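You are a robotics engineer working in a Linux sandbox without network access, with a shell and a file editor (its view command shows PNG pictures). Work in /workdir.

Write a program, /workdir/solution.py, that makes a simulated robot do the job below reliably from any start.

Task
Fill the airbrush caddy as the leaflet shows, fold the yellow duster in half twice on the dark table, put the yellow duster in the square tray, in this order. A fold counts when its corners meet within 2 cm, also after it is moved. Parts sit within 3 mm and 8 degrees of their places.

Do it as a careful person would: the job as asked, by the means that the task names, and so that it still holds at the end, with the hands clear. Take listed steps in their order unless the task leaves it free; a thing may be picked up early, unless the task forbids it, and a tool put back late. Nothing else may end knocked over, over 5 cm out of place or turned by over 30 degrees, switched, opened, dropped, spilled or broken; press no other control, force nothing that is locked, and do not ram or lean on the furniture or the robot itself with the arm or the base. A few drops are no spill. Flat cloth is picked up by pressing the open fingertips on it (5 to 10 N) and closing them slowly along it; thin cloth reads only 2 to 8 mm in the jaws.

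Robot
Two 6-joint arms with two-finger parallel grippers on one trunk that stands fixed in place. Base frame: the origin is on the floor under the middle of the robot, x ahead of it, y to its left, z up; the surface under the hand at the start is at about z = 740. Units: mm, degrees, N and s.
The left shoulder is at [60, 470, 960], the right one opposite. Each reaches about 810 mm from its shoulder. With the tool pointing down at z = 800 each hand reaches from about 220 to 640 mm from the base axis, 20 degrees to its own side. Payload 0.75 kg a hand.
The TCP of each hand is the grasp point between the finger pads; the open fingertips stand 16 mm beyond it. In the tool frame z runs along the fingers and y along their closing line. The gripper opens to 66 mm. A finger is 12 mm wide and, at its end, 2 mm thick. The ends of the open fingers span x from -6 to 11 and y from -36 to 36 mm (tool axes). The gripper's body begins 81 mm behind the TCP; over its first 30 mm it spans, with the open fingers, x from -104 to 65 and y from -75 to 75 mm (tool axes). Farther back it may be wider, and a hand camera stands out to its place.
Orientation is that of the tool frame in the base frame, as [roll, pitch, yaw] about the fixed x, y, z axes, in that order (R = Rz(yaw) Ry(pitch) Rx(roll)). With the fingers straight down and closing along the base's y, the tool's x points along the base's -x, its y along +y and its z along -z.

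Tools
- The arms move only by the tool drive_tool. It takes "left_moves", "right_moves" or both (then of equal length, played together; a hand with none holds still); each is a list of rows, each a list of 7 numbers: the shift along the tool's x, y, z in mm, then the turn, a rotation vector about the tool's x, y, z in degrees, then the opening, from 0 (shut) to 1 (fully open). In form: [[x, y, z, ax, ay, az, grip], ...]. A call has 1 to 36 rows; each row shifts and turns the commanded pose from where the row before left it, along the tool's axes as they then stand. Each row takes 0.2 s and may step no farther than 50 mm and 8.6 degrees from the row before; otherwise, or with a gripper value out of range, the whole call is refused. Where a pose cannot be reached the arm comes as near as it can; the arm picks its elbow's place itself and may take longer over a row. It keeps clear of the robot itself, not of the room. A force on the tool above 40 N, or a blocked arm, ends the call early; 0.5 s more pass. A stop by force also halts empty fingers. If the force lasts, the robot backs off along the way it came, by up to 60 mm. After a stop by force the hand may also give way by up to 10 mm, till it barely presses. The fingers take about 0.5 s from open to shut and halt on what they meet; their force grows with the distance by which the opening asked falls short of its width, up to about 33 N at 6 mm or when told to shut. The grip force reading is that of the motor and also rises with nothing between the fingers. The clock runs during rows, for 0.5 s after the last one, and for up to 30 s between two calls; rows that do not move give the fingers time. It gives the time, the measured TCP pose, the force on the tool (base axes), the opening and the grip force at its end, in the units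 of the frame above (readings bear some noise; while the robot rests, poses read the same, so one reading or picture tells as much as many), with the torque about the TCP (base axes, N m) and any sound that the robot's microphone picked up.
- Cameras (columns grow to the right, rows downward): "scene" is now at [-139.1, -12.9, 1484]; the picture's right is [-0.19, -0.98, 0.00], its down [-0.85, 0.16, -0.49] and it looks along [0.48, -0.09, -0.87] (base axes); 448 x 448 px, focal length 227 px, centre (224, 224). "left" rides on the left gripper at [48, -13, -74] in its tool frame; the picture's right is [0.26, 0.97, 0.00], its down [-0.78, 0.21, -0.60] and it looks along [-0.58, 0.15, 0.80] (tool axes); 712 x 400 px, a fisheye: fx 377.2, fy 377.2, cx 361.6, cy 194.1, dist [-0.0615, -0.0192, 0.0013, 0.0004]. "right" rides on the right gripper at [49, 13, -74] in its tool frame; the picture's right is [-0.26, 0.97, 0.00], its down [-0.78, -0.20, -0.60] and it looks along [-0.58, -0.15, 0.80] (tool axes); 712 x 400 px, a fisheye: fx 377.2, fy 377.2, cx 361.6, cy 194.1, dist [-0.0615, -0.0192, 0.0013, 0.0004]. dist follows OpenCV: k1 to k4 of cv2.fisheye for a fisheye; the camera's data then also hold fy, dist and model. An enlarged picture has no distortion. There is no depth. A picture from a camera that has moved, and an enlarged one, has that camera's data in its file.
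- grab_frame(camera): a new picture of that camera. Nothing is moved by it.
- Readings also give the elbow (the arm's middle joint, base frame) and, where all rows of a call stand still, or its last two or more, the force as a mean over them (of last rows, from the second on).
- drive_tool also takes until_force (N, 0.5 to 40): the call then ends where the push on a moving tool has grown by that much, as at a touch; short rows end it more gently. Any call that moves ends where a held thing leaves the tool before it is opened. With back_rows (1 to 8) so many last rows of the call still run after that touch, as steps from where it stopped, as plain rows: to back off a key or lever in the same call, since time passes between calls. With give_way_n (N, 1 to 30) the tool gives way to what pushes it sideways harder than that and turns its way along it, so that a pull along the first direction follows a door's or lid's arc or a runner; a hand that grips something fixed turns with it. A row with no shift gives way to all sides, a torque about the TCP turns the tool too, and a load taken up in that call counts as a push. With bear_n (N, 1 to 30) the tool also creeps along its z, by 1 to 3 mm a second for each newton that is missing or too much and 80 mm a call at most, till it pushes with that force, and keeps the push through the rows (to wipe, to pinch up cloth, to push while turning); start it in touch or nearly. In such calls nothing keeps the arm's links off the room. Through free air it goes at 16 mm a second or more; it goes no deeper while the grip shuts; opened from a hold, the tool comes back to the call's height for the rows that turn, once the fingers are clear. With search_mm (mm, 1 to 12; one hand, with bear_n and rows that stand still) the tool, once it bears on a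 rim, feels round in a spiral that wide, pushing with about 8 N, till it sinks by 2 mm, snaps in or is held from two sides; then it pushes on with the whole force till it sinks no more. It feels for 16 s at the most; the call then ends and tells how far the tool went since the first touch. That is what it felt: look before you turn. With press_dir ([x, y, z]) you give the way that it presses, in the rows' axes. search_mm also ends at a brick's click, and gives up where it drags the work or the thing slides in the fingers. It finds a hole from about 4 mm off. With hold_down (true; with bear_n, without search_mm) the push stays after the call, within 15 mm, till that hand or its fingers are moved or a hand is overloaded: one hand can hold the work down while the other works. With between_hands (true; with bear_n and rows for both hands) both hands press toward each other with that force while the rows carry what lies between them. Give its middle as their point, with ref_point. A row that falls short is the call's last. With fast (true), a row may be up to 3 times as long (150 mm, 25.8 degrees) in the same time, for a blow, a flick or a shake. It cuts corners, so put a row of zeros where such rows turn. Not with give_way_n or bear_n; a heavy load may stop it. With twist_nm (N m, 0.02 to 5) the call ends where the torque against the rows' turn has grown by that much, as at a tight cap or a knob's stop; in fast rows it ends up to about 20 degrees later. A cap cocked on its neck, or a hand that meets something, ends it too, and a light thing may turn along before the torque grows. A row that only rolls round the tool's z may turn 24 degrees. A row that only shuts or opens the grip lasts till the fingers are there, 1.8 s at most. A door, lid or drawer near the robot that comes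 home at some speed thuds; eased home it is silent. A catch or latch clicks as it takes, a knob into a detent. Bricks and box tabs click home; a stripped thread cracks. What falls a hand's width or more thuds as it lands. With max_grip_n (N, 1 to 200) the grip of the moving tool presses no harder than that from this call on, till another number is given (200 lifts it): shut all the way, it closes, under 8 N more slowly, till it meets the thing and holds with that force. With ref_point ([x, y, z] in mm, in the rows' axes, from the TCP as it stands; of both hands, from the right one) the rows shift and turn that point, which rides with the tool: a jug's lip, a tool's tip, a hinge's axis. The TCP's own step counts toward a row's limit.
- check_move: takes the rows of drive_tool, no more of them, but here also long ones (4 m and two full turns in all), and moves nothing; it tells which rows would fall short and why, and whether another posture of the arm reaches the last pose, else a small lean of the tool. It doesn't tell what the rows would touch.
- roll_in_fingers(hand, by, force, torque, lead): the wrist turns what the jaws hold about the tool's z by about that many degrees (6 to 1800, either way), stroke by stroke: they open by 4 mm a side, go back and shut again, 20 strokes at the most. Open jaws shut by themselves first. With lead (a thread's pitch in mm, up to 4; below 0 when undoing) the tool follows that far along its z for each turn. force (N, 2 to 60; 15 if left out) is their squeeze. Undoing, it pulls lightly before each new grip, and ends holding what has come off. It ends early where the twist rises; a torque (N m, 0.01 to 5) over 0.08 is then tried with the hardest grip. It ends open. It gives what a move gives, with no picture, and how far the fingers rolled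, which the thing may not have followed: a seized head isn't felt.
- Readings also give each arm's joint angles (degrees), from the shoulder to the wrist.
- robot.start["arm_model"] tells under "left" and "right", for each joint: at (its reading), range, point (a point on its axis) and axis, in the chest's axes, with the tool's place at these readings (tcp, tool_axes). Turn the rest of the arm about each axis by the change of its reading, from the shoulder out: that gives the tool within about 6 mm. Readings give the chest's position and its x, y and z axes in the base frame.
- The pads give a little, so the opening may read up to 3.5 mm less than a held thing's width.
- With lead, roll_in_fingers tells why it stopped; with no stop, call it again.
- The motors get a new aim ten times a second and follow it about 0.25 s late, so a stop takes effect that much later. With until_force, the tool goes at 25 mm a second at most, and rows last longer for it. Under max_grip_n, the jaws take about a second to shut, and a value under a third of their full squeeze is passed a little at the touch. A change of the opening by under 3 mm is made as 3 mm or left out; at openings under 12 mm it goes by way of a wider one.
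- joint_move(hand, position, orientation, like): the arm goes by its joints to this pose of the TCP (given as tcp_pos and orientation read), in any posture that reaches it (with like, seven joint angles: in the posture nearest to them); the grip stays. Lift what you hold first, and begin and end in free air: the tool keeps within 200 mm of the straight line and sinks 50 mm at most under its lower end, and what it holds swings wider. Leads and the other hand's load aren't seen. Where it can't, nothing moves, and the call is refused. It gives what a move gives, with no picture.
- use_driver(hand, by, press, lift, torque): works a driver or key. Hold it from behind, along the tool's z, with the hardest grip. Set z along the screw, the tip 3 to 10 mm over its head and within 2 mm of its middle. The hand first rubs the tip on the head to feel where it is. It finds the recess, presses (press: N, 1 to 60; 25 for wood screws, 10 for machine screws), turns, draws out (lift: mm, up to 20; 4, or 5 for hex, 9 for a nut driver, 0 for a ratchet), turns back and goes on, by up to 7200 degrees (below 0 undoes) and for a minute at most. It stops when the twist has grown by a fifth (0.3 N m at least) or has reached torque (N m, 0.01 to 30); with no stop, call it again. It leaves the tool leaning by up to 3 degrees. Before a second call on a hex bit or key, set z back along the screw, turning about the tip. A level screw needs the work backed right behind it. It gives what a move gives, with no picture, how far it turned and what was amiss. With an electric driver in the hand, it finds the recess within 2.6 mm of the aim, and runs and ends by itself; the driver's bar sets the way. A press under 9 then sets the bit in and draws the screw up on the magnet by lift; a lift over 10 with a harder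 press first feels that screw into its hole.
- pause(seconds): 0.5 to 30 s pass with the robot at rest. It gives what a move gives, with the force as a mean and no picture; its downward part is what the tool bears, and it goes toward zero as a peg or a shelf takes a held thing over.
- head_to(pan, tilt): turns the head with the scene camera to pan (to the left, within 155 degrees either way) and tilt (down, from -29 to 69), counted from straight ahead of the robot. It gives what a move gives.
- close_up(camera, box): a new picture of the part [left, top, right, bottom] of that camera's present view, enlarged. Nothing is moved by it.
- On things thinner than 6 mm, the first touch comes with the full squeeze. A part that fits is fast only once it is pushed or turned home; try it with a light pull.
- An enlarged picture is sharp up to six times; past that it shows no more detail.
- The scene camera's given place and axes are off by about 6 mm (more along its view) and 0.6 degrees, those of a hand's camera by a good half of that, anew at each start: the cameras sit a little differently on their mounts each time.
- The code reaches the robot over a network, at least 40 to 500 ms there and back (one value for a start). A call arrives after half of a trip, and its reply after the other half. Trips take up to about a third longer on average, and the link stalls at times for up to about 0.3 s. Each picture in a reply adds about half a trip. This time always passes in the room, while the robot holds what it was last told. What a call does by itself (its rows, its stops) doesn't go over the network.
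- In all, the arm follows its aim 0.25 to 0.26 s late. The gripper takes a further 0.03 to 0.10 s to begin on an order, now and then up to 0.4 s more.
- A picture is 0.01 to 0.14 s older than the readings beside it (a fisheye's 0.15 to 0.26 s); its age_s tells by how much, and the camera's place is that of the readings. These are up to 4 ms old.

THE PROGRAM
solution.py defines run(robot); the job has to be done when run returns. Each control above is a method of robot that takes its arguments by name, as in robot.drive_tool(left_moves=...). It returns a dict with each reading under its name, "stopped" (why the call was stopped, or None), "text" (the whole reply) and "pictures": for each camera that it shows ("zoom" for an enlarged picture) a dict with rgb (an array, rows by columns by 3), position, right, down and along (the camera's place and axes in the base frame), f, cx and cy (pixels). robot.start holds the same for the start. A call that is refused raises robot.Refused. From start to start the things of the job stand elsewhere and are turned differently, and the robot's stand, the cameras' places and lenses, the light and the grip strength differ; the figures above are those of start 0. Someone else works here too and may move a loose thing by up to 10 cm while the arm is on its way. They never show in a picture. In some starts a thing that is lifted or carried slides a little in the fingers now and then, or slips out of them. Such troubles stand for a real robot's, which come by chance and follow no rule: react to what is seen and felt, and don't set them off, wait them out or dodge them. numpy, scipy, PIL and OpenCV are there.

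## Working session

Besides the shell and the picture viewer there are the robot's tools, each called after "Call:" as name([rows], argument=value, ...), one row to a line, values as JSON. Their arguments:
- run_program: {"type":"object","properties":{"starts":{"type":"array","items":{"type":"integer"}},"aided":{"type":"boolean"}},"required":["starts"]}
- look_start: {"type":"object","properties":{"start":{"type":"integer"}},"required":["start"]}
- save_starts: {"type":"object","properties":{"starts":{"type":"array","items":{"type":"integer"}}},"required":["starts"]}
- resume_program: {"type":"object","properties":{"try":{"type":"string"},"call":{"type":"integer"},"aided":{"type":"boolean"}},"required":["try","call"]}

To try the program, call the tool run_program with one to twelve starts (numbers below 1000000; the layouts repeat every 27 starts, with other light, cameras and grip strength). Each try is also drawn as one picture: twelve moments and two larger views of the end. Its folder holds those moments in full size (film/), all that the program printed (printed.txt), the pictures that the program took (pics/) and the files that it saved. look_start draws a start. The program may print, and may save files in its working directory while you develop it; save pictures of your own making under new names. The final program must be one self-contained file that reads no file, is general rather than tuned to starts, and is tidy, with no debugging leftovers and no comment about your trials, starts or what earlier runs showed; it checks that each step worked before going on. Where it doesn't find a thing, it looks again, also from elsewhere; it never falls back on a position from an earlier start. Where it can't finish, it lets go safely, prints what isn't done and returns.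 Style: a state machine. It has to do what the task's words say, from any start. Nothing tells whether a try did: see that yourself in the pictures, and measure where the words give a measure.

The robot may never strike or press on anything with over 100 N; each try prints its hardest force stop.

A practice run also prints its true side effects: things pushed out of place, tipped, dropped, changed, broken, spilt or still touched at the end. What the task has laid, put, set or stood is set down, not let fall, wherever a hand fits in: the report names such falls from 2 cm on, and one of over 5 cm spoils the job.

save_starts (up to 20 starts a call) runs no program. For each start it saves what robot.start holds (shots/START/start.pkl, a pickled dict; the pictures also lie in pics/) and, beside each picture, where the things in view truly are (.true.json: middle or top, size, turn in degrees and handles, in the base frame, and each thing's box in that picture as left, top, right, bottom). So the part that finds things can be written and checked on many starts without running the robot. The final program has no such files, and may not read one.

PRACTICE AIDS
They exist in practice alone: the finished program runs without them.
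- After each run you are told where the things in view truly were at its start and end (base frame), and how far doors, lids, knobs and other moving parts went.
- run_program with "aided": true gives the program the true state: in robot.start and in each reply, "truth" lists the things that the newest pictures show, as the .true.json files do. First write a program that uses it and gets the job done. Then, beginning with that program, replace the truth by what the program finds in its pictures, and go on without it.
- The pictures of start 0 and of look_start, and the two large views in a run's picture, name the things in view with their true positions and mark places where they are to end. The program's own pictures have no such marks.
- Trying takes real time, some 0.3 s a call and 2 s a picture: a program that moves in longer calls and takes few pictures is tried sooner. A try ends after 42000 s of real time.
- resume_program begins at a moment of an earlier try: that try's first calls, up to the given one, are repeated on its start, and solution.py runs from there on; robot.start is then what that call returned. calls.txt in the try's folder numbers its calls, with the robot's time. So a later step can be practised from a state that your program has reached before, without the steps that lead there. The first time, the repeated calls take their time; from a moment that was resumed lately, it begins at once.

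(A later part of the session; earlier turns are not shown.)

```bash
cd /workdir; cat src/70_cloth.py
```

```text
# ------------------------------------------------------ handling the duster

TIP = np.array([3.5, 0, Fingers.TIP])       # the middle of the fingertips
P = dict(force=3, gap=5, opening=(0, 35, 39, 0, 44), tilt=(0, 2, 8, 0, 8), inset=(0, 13, 18, 0, 0), lead=(0, 10, 27, 0, 0), beyond=(0, -4, 3, 0, 0), stretch=4, drop=9, iron=-3, wedge=(0, 1, 1), room=36, tow=42, retry=3.2, cameras=-1)  # dev
def probe(*a): pass  # dev
record, _job, _stage = probe, [0], ['']  # dev


def tips_at(rotation, point):
    """Tool poses that have the fingertips at a point, for a rotation or a stack of them."""
    T = np.tile(np.eye(4), rotation.shape[:-2] + (1, 1))
    T[..., :3, :3], T[..., :3, 3] = rotation, point - rotation @ TIP
    return T


def tips(arm):
    return carry(arm.T, TIP)


def at_height(points, height):
    """Points moved to a height over the table."""
    return points * (1, 1, 0) + Z * (TABLE_Z + height)


class Pinch:
    """One or two hands that hold an edge of the duster. Their fingers close along `ahead`, the way that the
    edge faces; `sides` tells for each hand whether its camera is to the left (1) or to the right (-1) of that.
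    Points are rows, one for each hand."""
    LEANS = np.arange(-48, 49, 4.0)
    TAB = 26.0      # how much of the cloth is in the fingers

    def __init__(self, world, sides, ahead, leans, layers, cameras=1):
        self.world, self.arms, self.sides, self.ahead = world, list(sides), np.array(list(sides.values())), ahead
        self.attitudes, self.leans, self.layers, self.cameras = None, np.array(leans, float), layers, cameras
        self.opening, self.tilt, self.inset = P['opening'][layers], P['tilt'][layers], P['inset'][layers]
        self.onward = Z * 35        # how much farther the hands have to be able to go from a stance

    @property
    def across(self):
        return np.cross(Z, self.ahead)

    @property
    def outward(self):
        return np.outer(self.sides, self.across)

    @property
    def poses(self):
        return np.array([arm.T for arm in self.arms])

    @property
    def points(self):
        return np.array([tips(arm) for arm in self.arms])

    def reverse(self):
        """Call the opposite direction ahead."""
        self.ahead, self.attitudes, self.sides, self.leans = -self.ahead, -self.attitudes, -self.sides, -self.leans

    def stance(self, points, tilt=0, play=20):
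        """Tool poses with the fingertips at the points: in reach, clear of each other and near to the last ones.
        They may lean sideways, and differ by about `play` from the wished tilt, which puts the wrist ahead."""
        attitudes = np.array(list(itertools.product(self.LEANS, self.LEANS if play else [tilt])))
        rotations = turn(Z * bearing(self.ahead)) @ hinge(Y, attitudes[:, 1]) @ hinge(X, attitudes[:, 0])
        ranked = []
        for index, (arm, point) in enumerate(zip(self.arms, points)):
            poses = tips_at(rotations @ pointing(-90 * self.sides[index] * self.cameras), point)
            cost = (((attitudes - (self.leans[index], tilt)) / (12, play or 1)) ** 2).sum(1)
            cost += posture_cost(arm, poses) + posture_cost(arm, shifted(poses, self.onward))
            if self.attitudes is not None:
                cost += (((attitudes - self.attitudes[index]) / 20) ** 2).sum(1)
            order, cloud = np.argsort(cost)[:min(150, np.isfinite(cost).sum())], hand_cloud(arm, max(arm.opening, 10))
            if len(order):
                gap = self.world.clearance(shifted(poses[order], Z * 6), cloud, off_walls=8)
                cost[order] += np.maximum(8 - gap, 0) ** 2 / 8
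                order = order[gap > 2.5]
            ranked.append([(cost[k], attitudes[k], poses[k], carry(poses[k], cloud)) for k in order])
        for choice in sorted(itertools.product(*ranked), key=lambda choice: sum(option[0] for option in choice))[:3000]:
            _, attitudes, poses, clouds = zip(*choice)
            if len(clouds) == 1 or cKDTree(clouds[0]).query(clouds[1], distance_upper_bound=22)[0].min() > 22:
                self.attitudes = np.array(attitudes)
                return np.array(poses)
        raise Trouble('the hands do not reach the duster')

    def through(self, stances, pace=0.4, opening=None, free=True):
        """Take the hands through stances, without a halt between them."""
        tip = pose(position=TIP)
        ways = np.array([self.poses, *stances]).swapaxes(0, 1) @ tip
        twists = np.array([list(map(twist_between, way, way[1:])) for way in ways])
        marks = np.r_[0, np.cumsum(np.maximum(norm(twists[..., :3]) / 45, norm(twists[..., 3:]) / 8).max(0) + 0.01)]
        shares = np.interp(eased(int(2 + 1.5 * marks[-1] / pace)) * marks[-1], marks, np.arange(len(marks)))
        legs = np.minimum(shares.astype(int), len(stances) - 1)
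        drive({arm: arm.route(np.array([twisted(way[leg], twist[leg] * (share - leg)) for leg, share in zip(legs, shares)]) @ inverse(tip))
               for arm, way, twist in zip(self.arms, ways, twists)}, opening, free)
        note('through', self.attitudes.ravel(), *[np.r_[tips(arm) - way[-1, :3, 3], arm.opening] for arm, way in zip(self.arms, ways)])  # dev

    def way_to(self, start, end, turned=0, play=20):
        """Stances from one set of points to another, whose line and the fingers turn by an angle on the way."""
        count = int(max(norm(end - start).max() / 45, abs(turned) / 12)) + 1
        stances, spokes = [], start - start.mean(0)
        rest = end - start.mean(0) - spokes @ turn(Z * turned).T
        for share in np.arange(1, count + 1) / count:
            self.ahead = turn(Z * turned / count) @ self.ahead
            stances.append(self.stance(start.mean(0) + spokes @ turn(Z * turned * share).T + rest * share, play=play))
        return stances

    def go(self, *waypoints, turned=0, play=20, pace=0.4):
        """Take the fingertips through sets of points; on the last leg they turn by an angle."""
        stops = [self.points, *waypoints]
        self.through([stance for start, end in zip(stops, waypoints)
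                      for stance in self.way_to(start, end, turned * (end is waypoints[-1]), play)], pace)
        self.check_hold()

    def settle(self, points, within=2):
        settle(dict(zip(self.arms, points)), TIP, within, 2, 1)

    def check_hold(self):
        if min(arm.opening for arm in self.arms) < 0.4:
            raise Trouble('the duster is not in the fingers')

    def standing(self, T, point, opening, finger=1):
        """A tool pose, shifted so that the fingertip ahead (1) or behind (-1) stands with its inner edge at a point."""
        side = finger * np.sign(T[:3, 1] @ self.ahead)
        T = tips_at(T[:3, :3], point - T[:3, 1] * side * opening / 2)
        sole = carry(T, [(x, side * (opening / 2 + y), Fingers.TIP) for x in (-2, 9) for y in (0, 2)])
        return shifted(T, Z * (point[2] - sole[:, 2].min()))

    def footing(self, edges):
        """Tool poses with the open fingers astride points of the edge, the one ahead just outside of it."""
        middles = at_height(edges + self.ahead * (P['gap'] - self.opening / 2), 2 + self.opening / 2 * np.sin(self.tilt * RAD))
        return np.array([self.standing(T, at_height(edge + self.ahead * P['gap'], 0), self.opening)
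                         for T, edge in zip(self.stance(middles, self.tilt, 0), edges)])

    def edge_seen(self, arm, edge, outward):
        """Where exactly to take the edge, as the hand camera sees it."""
        edge = at_height(edge, self.layers)
        view = arm.look(frame_at(edge, 40))
        before = edge  # dev
        if self.inset:
            edge = cloth_corner(view, edge + outward * self.inset, self.ahead + outward) - outward * self.inset
        offsets = cloth_rim(view, edge) - edge
        beyond = (offsets @ self.ahead)[abs(offsets @ outward) < 9].max(initial=-99)
        mark(view, 'edge', [before, edge, edge + self.ahead * beyond]); note('edge', arm.name, edge + self.ahead * beyond - before)  # dev
        if abs(beyond) > 30:
            raise Trouble("the duster's edge is not where it was seen")
        return edge + self.ahead * beyond

    def take(self, points):
        """Pinch the edge at points, or just inside of them where they are corners, and lift it a little."""
        edges = points - self.outward * self.inset
        footing = self.footing(edges)
        for arm, T in zip(self.arms, shifted(footing, self.outward * 14 - footing[:, :3, 2] * 40)):
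            travel(self.world, arm, T, arm.WIDEST)
        edges = np.array([self.edge_seen(*each) for each in zip(self.arms, edges, self.outward)])
        over = shifted(self.footing(edges), Z * (8 + self.layers))
        self.through([shifted(over, Z)], 0.3, self.opening)
        for arm, T in zip(self.arms, over):
            arm.settle(T, TIP, tries=0)
        self.settle((over @ np.r_[TIP, 1])[:, :3], 1.2)
        self.leans, self.span = self.attitudes[:, 0], norm(edges[0] - edges[-1])
        probe('before', self.arms[:1], dict(edges=edges))  # dev
        self.scoop(at_height(edges + self.ahead * P['gap'], 0))
        self.through([shifted(self.poses, Z * 20)], 0.15, 0, False)
        probe('held', self.arms)  # dev
        self.onward = Z * 5
        self.check_hold()

    def pressing(self, arm, poses):
        return arm.route(np.array(poses)) + arm.spring(-Z * P['force'], poses[-1])

    def scoop(self, starts):
        """Press the fingertips down and close them slowly; the one ahead goes the whole way and raises the edge."""
        widths = np.r_[np.linspace(self.opening, 0, int(self.opening / 3.3) + 1), 0, 0]
        poses = {arm: [self.standing(arm.T, start - self.ahead * (self.opening - max(width, 3)), width) for width in widths]
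                 for arm, start in zip(self.arms, starts)}
        row = 0
        for _ in range(3):
            drive({arm: np.vstack([arm.route(straight(arm.T, poses[arm][row], count=3)), self.pressing(arm, poses[arm][row:row + 1])])
                   for arm in self.arms}, free=False, max_grip_n=200)
            note('press', *[np.r_[tips(arm) - carry(poses[arm][row], TIP), arm.read('wrist_force')] for arm in self.arms])  # dev
            if not drive({arm: self.pressing(arm, poses[arm][row + 1:]) for arm in self.arms}, widths[row + 1:], False, True):
                break
            row = min(np.argmax(widths < min(arm.opening for arm in self.arms) + 1), len(widths) - 2)
        note('closed', *[np.r_[tips(arm) - carry(poses[arm][-1], TIP), arm.read('wrist_force'), arm.opening, arm.read('grasp_force')] for arm in self.arms])  # dev

    def over(self, corners, short, height):
        """Where the fingertips are when the held corners are a little short of others, with the edge just taut."""
        points = at_height(corners - self.outward * self.inset - self.ahead * (self.TAB + short), height)
        return points.mean(0) + unit(points - points.mean(0)) * (self.span + P['stretch']) / 2

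    def corners_seen(self, corners):
        """The corners that lie ahead, as far as the hand cameras see them."""
        corners = at_height(corners, self.layers)
        for index, (arm, outward) in enumerate(zip(self.arms, self.outward)):
            view = arm.look(frame_at(corners[index], 45))
            before = corners[index].copy()  # dev
            try:
                corners[index] = cloth_corner(view, corners[index], self.ahead + outward)
            except Trouble:
                note('corner not seen', arm.name)  # dev
                pass
            mark(view, 'corner', [before, corners[index]]); note('corner', arm.name, corners[index], corners[index] - before)  # dev
        return corners

    def lay_on(self, corners, radius):
        """Bring the held corners down on the ones that lie ahead, let go and smooth them.
        The layers do not slide on each other: where the corners end is decided as the fold closes."""
        thickness, lead = 4 * self.layers, P['lead'][self.layers]
        corners = self.corners_seen(corners)
        self.go(self.over(corners, radius - self.TAB, radius - self.TAB + 2), self.over(corners, 90 - lead, thickness + 85), play=12, pace=0.3)
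        corners = self.corners_seen(corners)
        if self.layers == 1:
            self.ahead = unit(np.cross(self.sides @ corners, Z))
        self.onward = self.ahead * 24 + Z * 10
        for height in (66, 40):
            goals = self.over(corners, height - lead, thickness + height)
            self.go(goals, play=8, pace=0.12)
            if height > 50:
                self.settle(goals)
            probe(f'at {height}', self.arms[:1], dict(corners=corners, goals=goals))  # dev
        corners = self.corners_seen(corners)
        goals = self.over(corners, -P['beyond'][self.layers], thickness + P['drop'])
        self.go(goals + Z * 3 - self.ahead * 2, play=8, pace=0.15)
        self.settle(goals)
        probe('laid', self.arms, dict(corners=corners, goals=goals))  # dev
        self.let_go()
        (self.flatten if P['wedge'][self.layers] else self.smooth)(corners)
        self.leave()

    def flatten(self, corners):
        """Push over the kink that the fingers have left in the edge, and press it down."""
        spots = at_height(corners - self.outward * (self.inset + 2), 4 * self.layers + 2)
        *way, ends = [self.stance(spots - self.ahead * back + Z * up, play=10) for back, up in ((26, 26), (26, 15), (18, 6), (5, 0))]
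        self.through(way[:1], 0.3, 0)
        self.through(way[1:2], 0.2)
        self.settle((way[1] @ np.r_[TIP, 1])[:, :3], 3)
        drive({arm: np.vstack([arm.route(np.concatenate([straight(arm.T, near, count=3), straight(near, end, count=3)])),
                               self.pressing(arm, [shifted(end, -Z * 2)] * 3)])
               for arm, near, end in zip(self.arms, way[2], ends)}, free=False)
        note('pressed', *[np.r_[tips(arm) - carry(end, TIP), arm.read('wrist_force')] for arm, end in zip(self.arms, ends)])  # dev
        probe('stroked', self.arms)  # dev
        self.through([shifted(self.poses, Z * 25)], 0.2, free=False)
        probe('smoothed', self.arms)  # dev

    def let_go(self):
        """Open the finger ahead, so that the edge falls that way."""
        widths = np.linspace(8, 44, 5)
        ways = [np.array([shifted(T, (Z * abs(T[2, 1]) + self.ahead) * (width - 4) / 2) for width in widths]) for T in self.poses]
        drive({arm: arm.route(way) for arm, way in zip(self.arms, ways)}, widths, False)
        self.onward = Z * 5
        self.through([shifted(self.poses, Z * 18)], 0.2)
        probe('opened', self.arms)  # dev

    def smooth(self, corners):
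        """Hold the cloth down with one fingertip, and stroke the kink out of its edge with the other."""
        anchors = at_height(corners - self.outward * 12 - self.ahead * 42, 4 * self.layers)
        stance, widths = self.stance(anchors + self.ahead * 12 + Z * 6, P['iron'], 0), np.linspace(6, 52, 9)
        ways = [[self.standing(T, anchor, width, -1) for width in widths] for T, anchor in zip(stance, anchors)]
        starts = np.array([way[0] for way in ways])
        self.through([shifted(starts, Z * 26)], 0.3, 6)
        self.through([shifted(starts, Z * 6)], 0.2)
        drive({arm: np.vstack([arm.route(straight(arm.T, way[0], count=2)), self.pressing(arm, [way[0], *way, way[-1]])])
               for arm, way in zip(self.arms, ways)}, np.r_[6, 6, 6, widths, widths[-1]], False)
        note('stroked', *[np.r_[tips(arm) - carry(way[-1], TIP), arm.read('wrist_force'), np.arcsin(arm.T[2, 1]) / RAD] for arm, way in zip(self.arms, ways)])  # dev
        probe('stroked', self.arms)  # dev
        self.through([shifted(self.poses, Z * 25)], 0.2, free=False)
        probe('smoothed', self.arms)  # dev

    def slide(self, start, shift):
        """Press the shut fingers on the cloth and draw it over the table."""
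        (arm,), (T,) = self.arms, self.stance(at_height(start, 2 * self.layers)[None])
        travel(self.world, arm, shifted(T, Z * 30), 0)
        arm.move(shifted(T, Z * 6), pace=0.3)
        arm.follow(np.vstack([arm.route(straight(arm.T, T, count=2)), self.pressing(arm, [T, *straight(T, shifted(T, shift), 0.15)])]), free=False)
        self.through([shifted(self.poses, Z * 30)], 0.2, free=False)

    def leave(self):
        up = self.points + Z * 30
        self.go(up, up + Z * 30 + [Y * 70 * arm.side for arm in self.arms], play=8)


def fold_once(world, left, right):
    """Take the duster up by its near edge, turn it, lay half of it down and the other half on that."""
    near_right, far_right, far_left, near_left = world.duster.corners
    span = (near_right + near_left - far_right - far_left) / 2
    length, width = norm(span), norm(near_left - near_right)
    x = max(world.table_edge + 20 + width / 2, 422)
    lowest, highest = world.tray.middle[1] + 105 + (P['room'] if x < 480 else 16) + length / 4, world.board_edge - 18 - length / 4
    middle = np.array([x, np.clip(-110, lowest, highest), 0])
    pinch = Pinch(world, {left: -1, right: 1}, unit(span), (20, 4), 1)
    pinch.take(np.array([near_left, near_right]))

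    hang = length - pinch.TAB
    spokes, edge = np.outer((-1, 1), X) * pinch.span / 2, middle + Y * length / 4
    start, turned = pinch.points, wrap(-90 - bearing(pinch.ahead))
    high = at_height(edge + Y * 15, hang + 20)
    pinch.go(at_height(start, 110), high - X * 40 + spokes @ turn(-Z * turned).T, high + spokes, turned=turned)
    probe('turned')  # dev
    pinch.go(at_height(edge - Y * 25 + spokes, hang - 18), at_height(edge - Y * (length / 2 + 8) + spokes, length / 2 - 18), pace=0.3)
    pinch.reverse()
    probe('half down', (), dict(edge=edge))  # dev
    pinch.lay_on(at_height(edge + pinch.outward * width / 2, 1), length / 2)


def fold_again(world, left, right):
    """Turn the near end of the halved duster over onto its far end."""
    near_right, far_right, far_left, near_left = world.duster.corners
    span = (near_right + near_left - far_right - far_left) / 2
    pinch = Pinch(world, {left: -1, right: 1}, unit(span), (24, -12) if P['cameras'] < 0 else (28, -20), 2, P['cameras'])
    pinch.take(np.array([near_left, near_right]))
    if left.opening < P['retry']:
        pinch.let_go()
        pinch.leave()
        raise Trouble('only one layer is in the fingers')
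    pinch.reverse()
    back = np.clip(pinch.points[:, 0].mean() - max(world.table_edge - 5, 300), 0, 60)
    pinch.go(at_height(pinch.points - pinch.ahead * back, norm(span) / 2 - 18), pace=0.3)
    probe('risen')  # dev
    pinch.lay_on(np.array([far_left, far_right]) - pinch.ahead * (55 + back), norm(span) / 2)


def stow(world, left, right):
    """Take the folded duster by a fold and draw it into the tray."""
    tray, (near_right, far_right, far_left, near_left) = world.tray, world.duster.corners
    span = (near_right + far_right - far_left - near_left) / 2
    pinch = Pinch(world, {right: -1}, unit(span), (0,), 4)
    edge = world.duster.edge_near((near_right + far_right) / 2, pinch.ahead)
    room = tray.distance(at_height(edge, 15)[None])[0]
    note('room', room)  # dev
    if room < 28:
        return pinch.slide(world.duster.middle - pinch.ahead * 35, pinch.ahead * (room - 40))
    pinch.take(edge[None])
    turned = (bearing(tray.T[:3, 0]) - bearing(span) + 45) % 90 - 45
    ahead = turn(Z * turned) @ pinch.ahead
    goal = at_height(tray.middle + ahead * (norm(span) / 2 - pinch.TAB + 4), Tray.FLOOR + 16)[None]
    pinch.go(at_height(pinch.points, P['tow']), at_height(goal - ahead * 40, P['tow']), turned=turned, pace=0.3)
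    probe('over tray')  # dev
    pinch.go(goal, play=12, pace=0.25)
    probe('laid', pinch.arms)  # dev
    pinch.let_go()
    pinch.leave()
```

```bash
cd /workdir; cat dev/drv/c9.py; cat dev/drv/util.py; wc -l src/*.py
```

```text
_stage = ['']
def mark(view, tag, points):
    im = view.rgb.copy()
    for k, (u, v) in enumerate(view.project(np.array(points))): cv2.circle(im, (int(np.clip(u, -99, 9999)), int(np.clip(v, -99, 9999))), 5, [(0, 255, 255), (255, 0, 255), (255, 0, 0), (255, 0, 0)][k], 2)
    dump(im, f'{_stage[0]} {tag}')
def probe(tag, arms=(), extra=None):
    job = _job[0]; tag = f'{_stage[0]} {tag}'
    if not arms: dump(job.head.glance(frame_at(at_height(np.mean([tips(a) for a in job.arms if not a.parked] or [job.world.duster.middle], 0), 60), 170)).rgb, tag)
    for arm in arms: dump(arm.look(frame_at(at_height(tips(arm), 5), 50)).rgb, tag)
    record(job, tag, extra)
def record(job, tag, extra=None):
    tell(_last[0], tag); d = truth_things(_last[0]).get('yellow duster')
    with open('et.pkl', 'ab') as f: pickle.dump(dict(tag=tag, c=d and np.array(d['own_corners']) + job.offset, top=d and d.get('top_z'), tips=np.array([tips(a) for a in job.arms]), T=[a.T for a in job.arms], jaws=[a.opening for a in job.arms], P=dict(P), extra=extra), f)
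def stages(job):
    world = job.world; _job[0] = job; wall('cloth')
    world.tray = find_tray(cloth_look(job, 'flat')); save_job(job, 'flat')
    job.offset = (world.duster.corners.mean(0) - np.mean(truth_things(_last[0])['yellow duster']['own_corners'], 0)) * (1, 1, 0); record(job, 'flat')
    for _stage[0], step, done in (('1', fold_once, 'half'), ('2', fold_again, 'quarter'), ('3', stow, 'stowed')):
        for attempt in range(3):
            try:
                step(world, *job.arms); cloth_look(job, done)
                if done != 'stowed' or norm(world.duster.middle - world.tray.middle) < 80: break
                record(job, '3 slid')
            except Trouble as e:
                note('TROUBLE', str(e)); probe('trouble')
                low = max(tips(a)[2] for a in job.arms if not a.parked) < TABLE_Z + 40 or 'layer' in str(e)
                for a in job.arms:
                    if not a.parked: a.set_opening(44); quiet(lambda: withdraw(world, a))
                cloth_look(job, 'again')
                if not low or attempt == 2: return
        record(job, done); wall(done); save_job(job, done)
def run(robot):
    n = int(os.getcwd().split('start')[-1]); g = n // 27
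    k = dict(tilt=(0, 2, [7, 9, 12][g % 3], 0, 8), opening=(0, 35, [38, 44][(g // 3) % 2], 0, 44), inset=(0, 13, [16, 22][(g // 6) % 2], 0, 0), wedge=(0, g % 4 != 0, g % 4 != 1), room=[36, 16][g % 2], cameras=1 if g % 12 in (0, 4, 8) else -1); P.update(k); note('P', str(k))
    quiet(lambda: stages(clear_duster(robot)))

def dump(rgb, tag):
    _state['n'] += 1; os.makedirs('ov', exist_ok=True); name = f"{_state['calls']:03d}_{_state['n']:03d}"
    im = rgb[:, :, ::-1].copy(); cv2.putText(im, name + ' ' + tag, (5, 22), 0, .6, (0, 255, 0), 2); cv2.imwrite(f'ov/{name}_c_{tag.replace(" ", "_")}.jpg', im)
def tell(r, tag):
    d = truth_things(r).get('yellow duster')
    if d:
        c = np.array(d['own_corners'])
        note('TRUTH', tag, str(c.astype(int).tolist()), d.get('lies_open'), d.get('top_z'), 'pairs', norm(c[0] - c[3]), norm(c[1] - c[2]), 'all', norm(c[:, None] - c).max())
def handsnap(arm, tag, points=None):
    v = arm.look(frame_at(carry(arm.T, (0, 0, 16)), 55) if points is None else points); dump(v.rgb, tag); return v
def cloth_look(job, tag):
    view = job.look_over(job.world.duster.middle - 100 * Y); tell(_last[0], tag)
    pickle.dump(dict(rgb=view.rgb, f=view.f, centre=view.centre, T=view.T, balance=view.balance), open(f'{tag}.pkl', 'wb'))
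    job.world.duster = d = Cloth(view); note('cloth', d.corners[:, :2].ravel(), d.area, d.whole)
    dump(job.head.glance(frame_at(d.middle, 140)).rgb, tag); return view
_last = [None]; _job = [None]; _call2 = Link.call
def _keep(self, c, **k):
    _last[0] = r = _call2(self, c, **k); return r
Link.call = _keep
def snap(job, tag, half=160):
    dump(job.head.glance(frame_at((job.world.tray.middle if 'tray' in _state else job.world.duster.middle) + 40 * Z - 20 * X, half)).rgb, tag); tell(_last[0], tag)
def wall(tag): note('WALL', tag, time.strftime('%H:%M:%S'))
def clear_duster(robot):
    wall('start'); job = Job(robot); job.survey(); d = job.world.duster
    hull = cv2.convexHull(np.float32(d.outline[:, :2]))
    on = [n for n, p in job.world.parts.items() if cv2.pointPolygonTest(hull, tuple(map(float, p.middle[:2])), True) > -38]
    note('ON', str(on))
    Job.waiting = property(lambda self: [n for n in self.PARTS if n in on and n not in self.placed and self.failures[n] < 4])
    job.run(job.fill); cloth_look(job, 'cleared')
    job.alone(job.arms[0]); calibrate_over_duster(job.world, job.arms[0], 2); job.alone(job.arms[1])
    return job

def quiet(f):
    import traceback
    try: f()
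    except Exception as e: note('CRASH', traceback.format_exc()[-700:])
Job.finish = lambda self: None
   115 src/10_geometry.py
   300 src/20_shapes.py
   340 src/30_vision.py
   325 src/35_scene.py
   361 src/40_arm.py
   289 src/50_plan.py
   224 src/60_parts.py
   341 src/70_cloth.py
   156 src/80_job.py
  2451 total
```

```bash
cd /workdir; for s in 687 768 984; do echo == $s; awk '/WALL cloth/{f=1} f' runs/021_start$s/notes.txt | grep -v -E "through|settle" | cut -c1-230 | awk '/TRUTH half /{g=1} g' | head -90; done
```

```text
== 687
== 768
[158 288s] TRUTH half [[550, -21, 741], [290, -12, 741], [289, -20, 753], [543, -21, 754]] 0.53 755.0 pairs 14.76 14.46 all 261.28
[158 288s] cloth [ 279.54 -142.2   551.45 -145.21  547.46  -23.8   289.56  -14.76] 32602.0 True
[159 288s] TRUTH half [[550, -21, 741], [290, -12, 741], [289, -20, 753], [543, -21, 754]] 0.53 755.0 pairs 14.76 14.46 all 261.28
[159 288s] WALL half 23:20:38
[159 288s] STATE half
[162 301s] edge left [0.76 4.43 0.  ]
[163 301s] edge right [-1.57 -4.35  0.  ]
[165 303s] TRUTH 2 before [[550, -21, 741], [290, -12, 741], [289, -20, 753], [543, -21, 754]] 0.53 755.0 pairs 14.76 14.46 all 261.28
[166 305s] press [-0.97  1.32 -2.14  0.4  -0.3  12.8 ] [-1.81  1.43 -0.92 -1.4  -1.7  13.4 ]
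[167 307s] STOPPED stopped in row 9 (right hand): the force on the tool passed its limit at 40 N (the readings are from after the stop); the commanded pose is now the measured one
[168 309s] press [-9.46 -1.56 -1.54 -0.1  -1.3  11.5 ] [-7.04  0.7  -0.54 -1.9   1.4  12.3 ]
[169 311s] closed [-10.62  -1.27  -0.74   1.9   -5.1    6.6    1.9   16.  ] [-7.37  0.92  0.89  3.9   3.7   2.1   2.9  14.7 ]
[172 313s] TRUTH 2 held [[561, -19, 741], [304, -23, 741], [310, -25, 759], [553, -19, 753]] 0.52 771.0 pairs 14.42 19.08 all 257.03
[176 317s] TRUTH 2 opened [[562, -20, 741], [305, -20, 741], [302, -18, 751], [554, -20, 754]] 0.52 755.0 pairs 15.26 10.63 all 260.2
[177 321s] TROUBLE only one layer is in the fingers
[178 321s] TRUTH 2 trouble [[562, -20, 741], [305, -20, 741], [302, -18, 751], [554, -20, 754]] 0.52 755.0 pairs 15.26 10.63 all 260.2
[192 338s] TRUTH again [[562, -20, 741], [305, -20, 741], [302, -18, 751], [554, -20, 754]] 0.52 755.0 pairs 15.26 10.63 all 260.2
[192 338s] cloth [ 298.55 -142.21  563.45 -143.21  559.45  -21.79  305.55  -19.78] 32557.0 True
[196 351s] edge left [-1.39  2.4   0.  ]
[197 351s] edge right [-3.27  7.5   0.  ]
[201 356s] TRUTH 2 before [[562, -20, 741], [305, -20, 741], [302, -18, 751], [554, -20, 754]] 0.52 755.0 pairs 15.26 10.63 all 260.2
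[202 358s] press [-0.6  -0.12 -1.92  2.2  -1.2  14.3 ] [ 0.09 -0.3  -1.   -1.   -0.4  11.8 ]
[203 361s] STOPPED stopped in row 9 (left hand): the held thing left the tool; the commanded pose is now the measured one
[204 363s] press [-3.33 -2.8  -0.68  0.   -5.5   8.6 ] [-3.11  2.82  0.37  0.8   7.7   9.3 ]
[205 365s] closed [-3.6  -1.92 -0.37  0.7  -2.    7.    2.2  11.8 ] [-5.07  2.11  0.98  3.    3.    5.8   2.2  20.  ]
[208 367s] TRUTH 2 held [[565, -20, 741], [312, -20, 746], [331, -25, 765], [558, -19, 754]] 0.48 775.0 pairs 14.8 27.33 all 253.05
[212 371s] TRUTH 2 opened [[566, -20, 741], [312, -16, 746], [314, -29, 757], [559, -19, 754]] 0.5 757.0 pairs 14.8 17.15 all 254.08
[213 375s] TROUBLE only one layer is in the fingers
[214 375s] TRUTH 2 trouble [[566, -20, 741], [312, -16, 746], [314, -29, 757], [559, -19, 754]] 0.5 757.0 pairs 14.8 17.15 all 254.08
[229 393s] TRUTH again [[566, -20, 741], [312, -16, 746], [314, -29, 757], [559, -19, 754]] 0.5 757.0 pairs 14.8 17.15 all 254.08
[229 393s] cloth [ 306.54 -137.2   567.45 -143.22  564.46  -21.79  313.55  -18.78] 31695.5 True
[233 406s] edge left [1.06 1.75 0.  ]
[234 406s] edge right [-3.86  3.97  0.  ]
[237 410s] TRUTH 2 before [[566, -20, 741], [312, -16, 746], [314, -29, 757], [559, -19, 754]] 0.5 757.0 pairs 14.8 17.15 all 254.08
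[238 412s] press [ 0.9   0.75 -1.85  0.3   1.1  11.4 ] [-0.41  0.06 -0.77 -2.3  -1.7  13.2 ]
[239 414s] STOPPED stopped in row 6 (right hand): the force on the tool passed its limit at 40 N (the readings are from after the stop); the commanded pose is now the measured one
[240 416s] press [-4.42 -0.43 -1.96 -1.3   0.    9.8 ] [-4.63  1.17 -0.08  0.2   3.9  10.2 ]
[241 419s] closed [-4.99 -1.9  -0.41  0.2  -0.7   7.6   2.6  16.1 ] [-6.6   3.03  0.09  1.2   2.2   7.7   7.2  11.8 ]
[244 421s] TRUTH 2 held [[575, -21, 741], [340, -17, 765], [340, -35, 765], [568, -20, 754]] 0.48 776.0 pairs 14.8 18.0 all 236.64
[248 425s] TRUTH 2 opened [[575, -21, 741], [324, -12, 748], [316, -24, 755], [568, -19, 753]] 0.52 756.0 pairs 14.04 16.03 all 259.4
[249 429s] TROUBLE only one layer is in the fingers
[250 429s] TRUTH 2 trouble [[575, -21, 741], [324, -12, 748], [316, -24, 755], [568, -19, 753]] 0.52 756.0 pairs 14.04 16.03 all 259.4
[265 448s] TRUTH again [[575, -21, 741], [324, -12, 748], [316, -24, 755], [568, -19, 753]] 0.52 756.0 pairs 14.04 16.03 all 259.4
[265 448s] cloth [ 311.54 -133.19  574.45 -143.23  572.46  -20.8   325.56  -14.77] 31965.5 True
== 984
[176 325s] TRUTH half [[553, -16, 741], [294, -18, 741], [294, -25, 753], [548, -23, 754]] 0.53 755.0 pairs 15.59 13.89 all 259.43
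[176 325s] cloth [ 286.55 -142.22  556.46 -137.2   550.45  -11.78  291.55  -13.78] 32695.0 True
[177 325s] TRUTH half [[553, -16, 741], [294, -18, 741], [294, -25, 753], [548, -23, 754]] 0.53 755.0 pairs 15.59 13.89 all 259.43
[177 325s] WALL half 23:21:53
[177 325s] STATE half
[180 337s] edge left [-0.5   2.34  0.  ]
[181 337s] edge right [-1.95 -3.98  0.  ]
[185 342s] TRUTH 2 before [[553, -16, 741], [294, -18, 741], [294, -25, 753], [548, -23, 754]] 0.53 755.0 pairs 15.59 13.89 all 259.43
[186 344s] press [-1.27  0.67 -1.23  0.5   1.6  17.4 ] [-1.05 -0.28 -0.8   1.9   0.8   6.3 ]
[187 347s] closed [-6.4  -4.95  0.27  1.8  -5.9   7.5   6.6   8.  ] [-5.43  2.4   0.64  1.5   2.4   3.2   2.7  19.9 ]
[190 349s] TRUTH 2 held [[550, -12, 741], [305, -37, 752], [314, -31, 765], [545, -19, 754]] 0.48 775.0 pairs 15.59 16.91 all 246.52
[194 353s] TRUTH 2 opened [[550, -12, 741], [293, -28, 741], [293, -30, 752], [545, -19, 754]] 0.52 754.0 pairs 15.59 11.18 all 257.86
[195 357s] TROUBLE only one layer is in the fingers
[196 357s] TRUTH 2 trouble [[550, -12, 741], [293, -28, 741], [293, -30, 752], [545, -19, 754]] 0.52 754.0 pairs 15.59 11.18 all 257.86
[208 372s] TRUTH again [[550, -12, 741], [293, -28, 741], [293, -30, 752], [545, -19, 754]] 0.52 754.0 pairs 15.59 11.18 all 257.86
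[208 372s] cloth [ 292.56 -145.23  556.46 -132.19  546.44   -6.76  291.54  -23.81] 32087.0 True
[212 384s] edge left [0.48 2.63 0.  ]
[213 384s] edge right [-1.8  -5.38  0.  ]
[217 389s] TRUTH 2 before [[550, -12, 741], [293, -28, 741], [293, -30, 752], [545, -19, 754]] 0.52 754.0 pairs 15.59 11.18 all 257.86
[218 391s] press [-1.72  0.09 -0.97 -1.    1.7  11.2 ] [-2.25 -0.81 -0.76 -0.7   0.3   9.3 ]
[219 393s] STOPPED stopped in row 6 (right hand): the force on the tool passed its limit at 40 N (the readings are from after the stop); the commanded pose is now the measured one
[220 395s] press [-8.8  -1.82 -0.53  0.7  -4.1  12.5 ] [-4.48 -0.18 -0.6  -3.    0.3  15.1 ]
[221 397s] closed [-8.48 -1.39  0.74  3.   -5.3   6.2   2.7  18.6 ] [-3.77  0.85  0.27  3.    3.    4.6   2.7  14.7 ]
[224 399s] TRUTH 2 held [[547, -19, 741], [312, -28, 763], [310, -24, 761], [542, -27, 754]] 0.47 777.0 pairs 16.06 4.9 all 237.89
[228 403s] TRUTH 2 opened [[548, -20, 741], [296, -24, 748], [296, -22, 752], [543, -27, 754]] 0.51 758.0 pairs 15.59 4.47 all 252.25
[229 406s] TROUBLE only one layer is in the fingers
[230 406s] TRUTH 2 trouble [[548, -20, 741], [296, -24, 748], [296, -22, 752], [543, -27, 754]] 0.51 758.0 pairs 15.59 4.47 all 252.25
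[245 424s] TRUTH again [[548, -20, 741], [296, -24, 748], [296, -22, 752], [543, -27, 754]] 0.51 758.0 pairs 15.59 4.47 all 252.25
[245 424s] cloth [ 292.55 -137.21  548.45 -141.22  545.45  -14.77  300.56  -15.77] 31810.0 True
[249 437s] edge left [-7.95 -0.88  0.  ]
[250 437s] edge right [-5.15 -0.38  0.  ]
[254 442s] TRUTH 2 before [[548, -20, 741], [296, -24, 748], [296, -22, 752], [543, -27, 754]] 0.51 758.0 pairs 15.59 4.47 all 252.25
[255 443s] press [ 1.94 -0.46 -1.04 -0.1  -1.4  13.8 ] [-1.17 -0.46 -1.37 -0.9   0.3   8.7 ]
[256 445s] STOPPED stopped in row 7 (right hand): the force on the tool passed its limit at 40 N (the readings are from after the stop); the commanded pose is now the measured one
[257 447s] press [-10.94  -1.08  -0.41  -2.9    2.8   14.5 ] [-5.01  0.29 -0.36 -0.5   2.2  10.9 ]
[258 449s] closed [-8.59 -1.99  0.57  1.8  -2.9   7.8   3.9   4.8 ] [-5.32  0.55  0.19  2.1   3.    4.6   4.3   5.1 ]
[261 451s] TRUTH 2 held [[542, -19, 741], [311, -26, 761], [310, -22, 763], [536, -26, 754]] 0.47 781.0 pairs 15.94 4.58 all 233.06
[263 454s] TRUTH 2 risen [[481, -10, 741], [291, -25, 845], [290, -22, 846], [475, -17, 754]] 0.38 865.0 pairs 15.94 3.32 all 218.29
[264 454s] corner left [477.36  -4.01 742.  ] [-2.62 10.37  0.  ]
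[265 454s] corner right [ 488.93 -128.54  742.  ] [ 5.95 12.29  0.  ]
[267 459s] corner left [477.74  -3.64 742.  ] [0.38 0.37 0.  ]
[268 459s] corner right [ 479.3  -130.92  742.  ] [-9.63 -2.38  0.  ]
[272 465s] TRUTH 2 at 66 [[481, -10, 741], [413, -15, 817], [412, -12, 818], [475, -17, 753]] 0.27 834.0 pairs 15.13 3.32 all 103.41
[274 468s] TRUTH 2 at 40 [[481, -10, 741], [436, -15, 790], [435, -12, 792], [475, -17, 753]] 0.26 809.0 pairs 15.13 3.74 all 68.71
[275 468s] corner left [478.7   -3.69 742.  ] [ 0.96 -0.05  0.  ]
[276 468s] corner right [ 477.67 -130.3   742.  ] [-1.63  0.62  0.  ]
[280 473s] TRUTH 2 laid [[483, -11, 741], [455, -16, 759], [454, -12, 760], [476, -14, 750]] 0.25 778.0 pairs 11.79 4.24 all 34.68
[284 476s] TRUTH 2 opened [[484, -12, 741], [475, -10, 750], [485, -8, 757], [478, -14, 743]] 0.28 770.0 pairs 6.63 12.37 all 16.76
[287 483s] pressed [ 6.86  7.38 -6.43  0.9  -2.6  10.  ] [ 2.55 -9.24 -6.63 -2.6  -2.   11.2 ]
[289 483s] TRUTH 2 stroked [[486, -14, 740], [484, -11, 741], [496, -8, 741], [481, -15, 741]] 0.28 768.0 pairs 5.2 12.37 all 16.55
[292 486s] TRUTH 2 smoothed [[486, -13, 741], [483, -7, 747], [493, -7, 752], [480, -15, 743]] 0.29 768.0 pairs 6.63 11.18 all 17.72
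[293 489s] TROUBLE the duster is not in the fingers
[294 489s] TRUTH 2 trouble [[486, -13, 741], [483, -7, 747], [493, -7, 752], [480, -15, 743]] 0.29 768.0 pairs 6.63 11.18 all 17.72
[309 507s] TRUTH again [[486, -13, 741], [483, -7, 747], [493, -7, 752], [480, -15, 743]] 0.29 768.0 pairs 6.63 11.18 all 17.72
[309 507s] cloth [ 377.67 -130.38  506.41 -115.29  497.35    0.36  369.65    0.35] 17299.0 True
```

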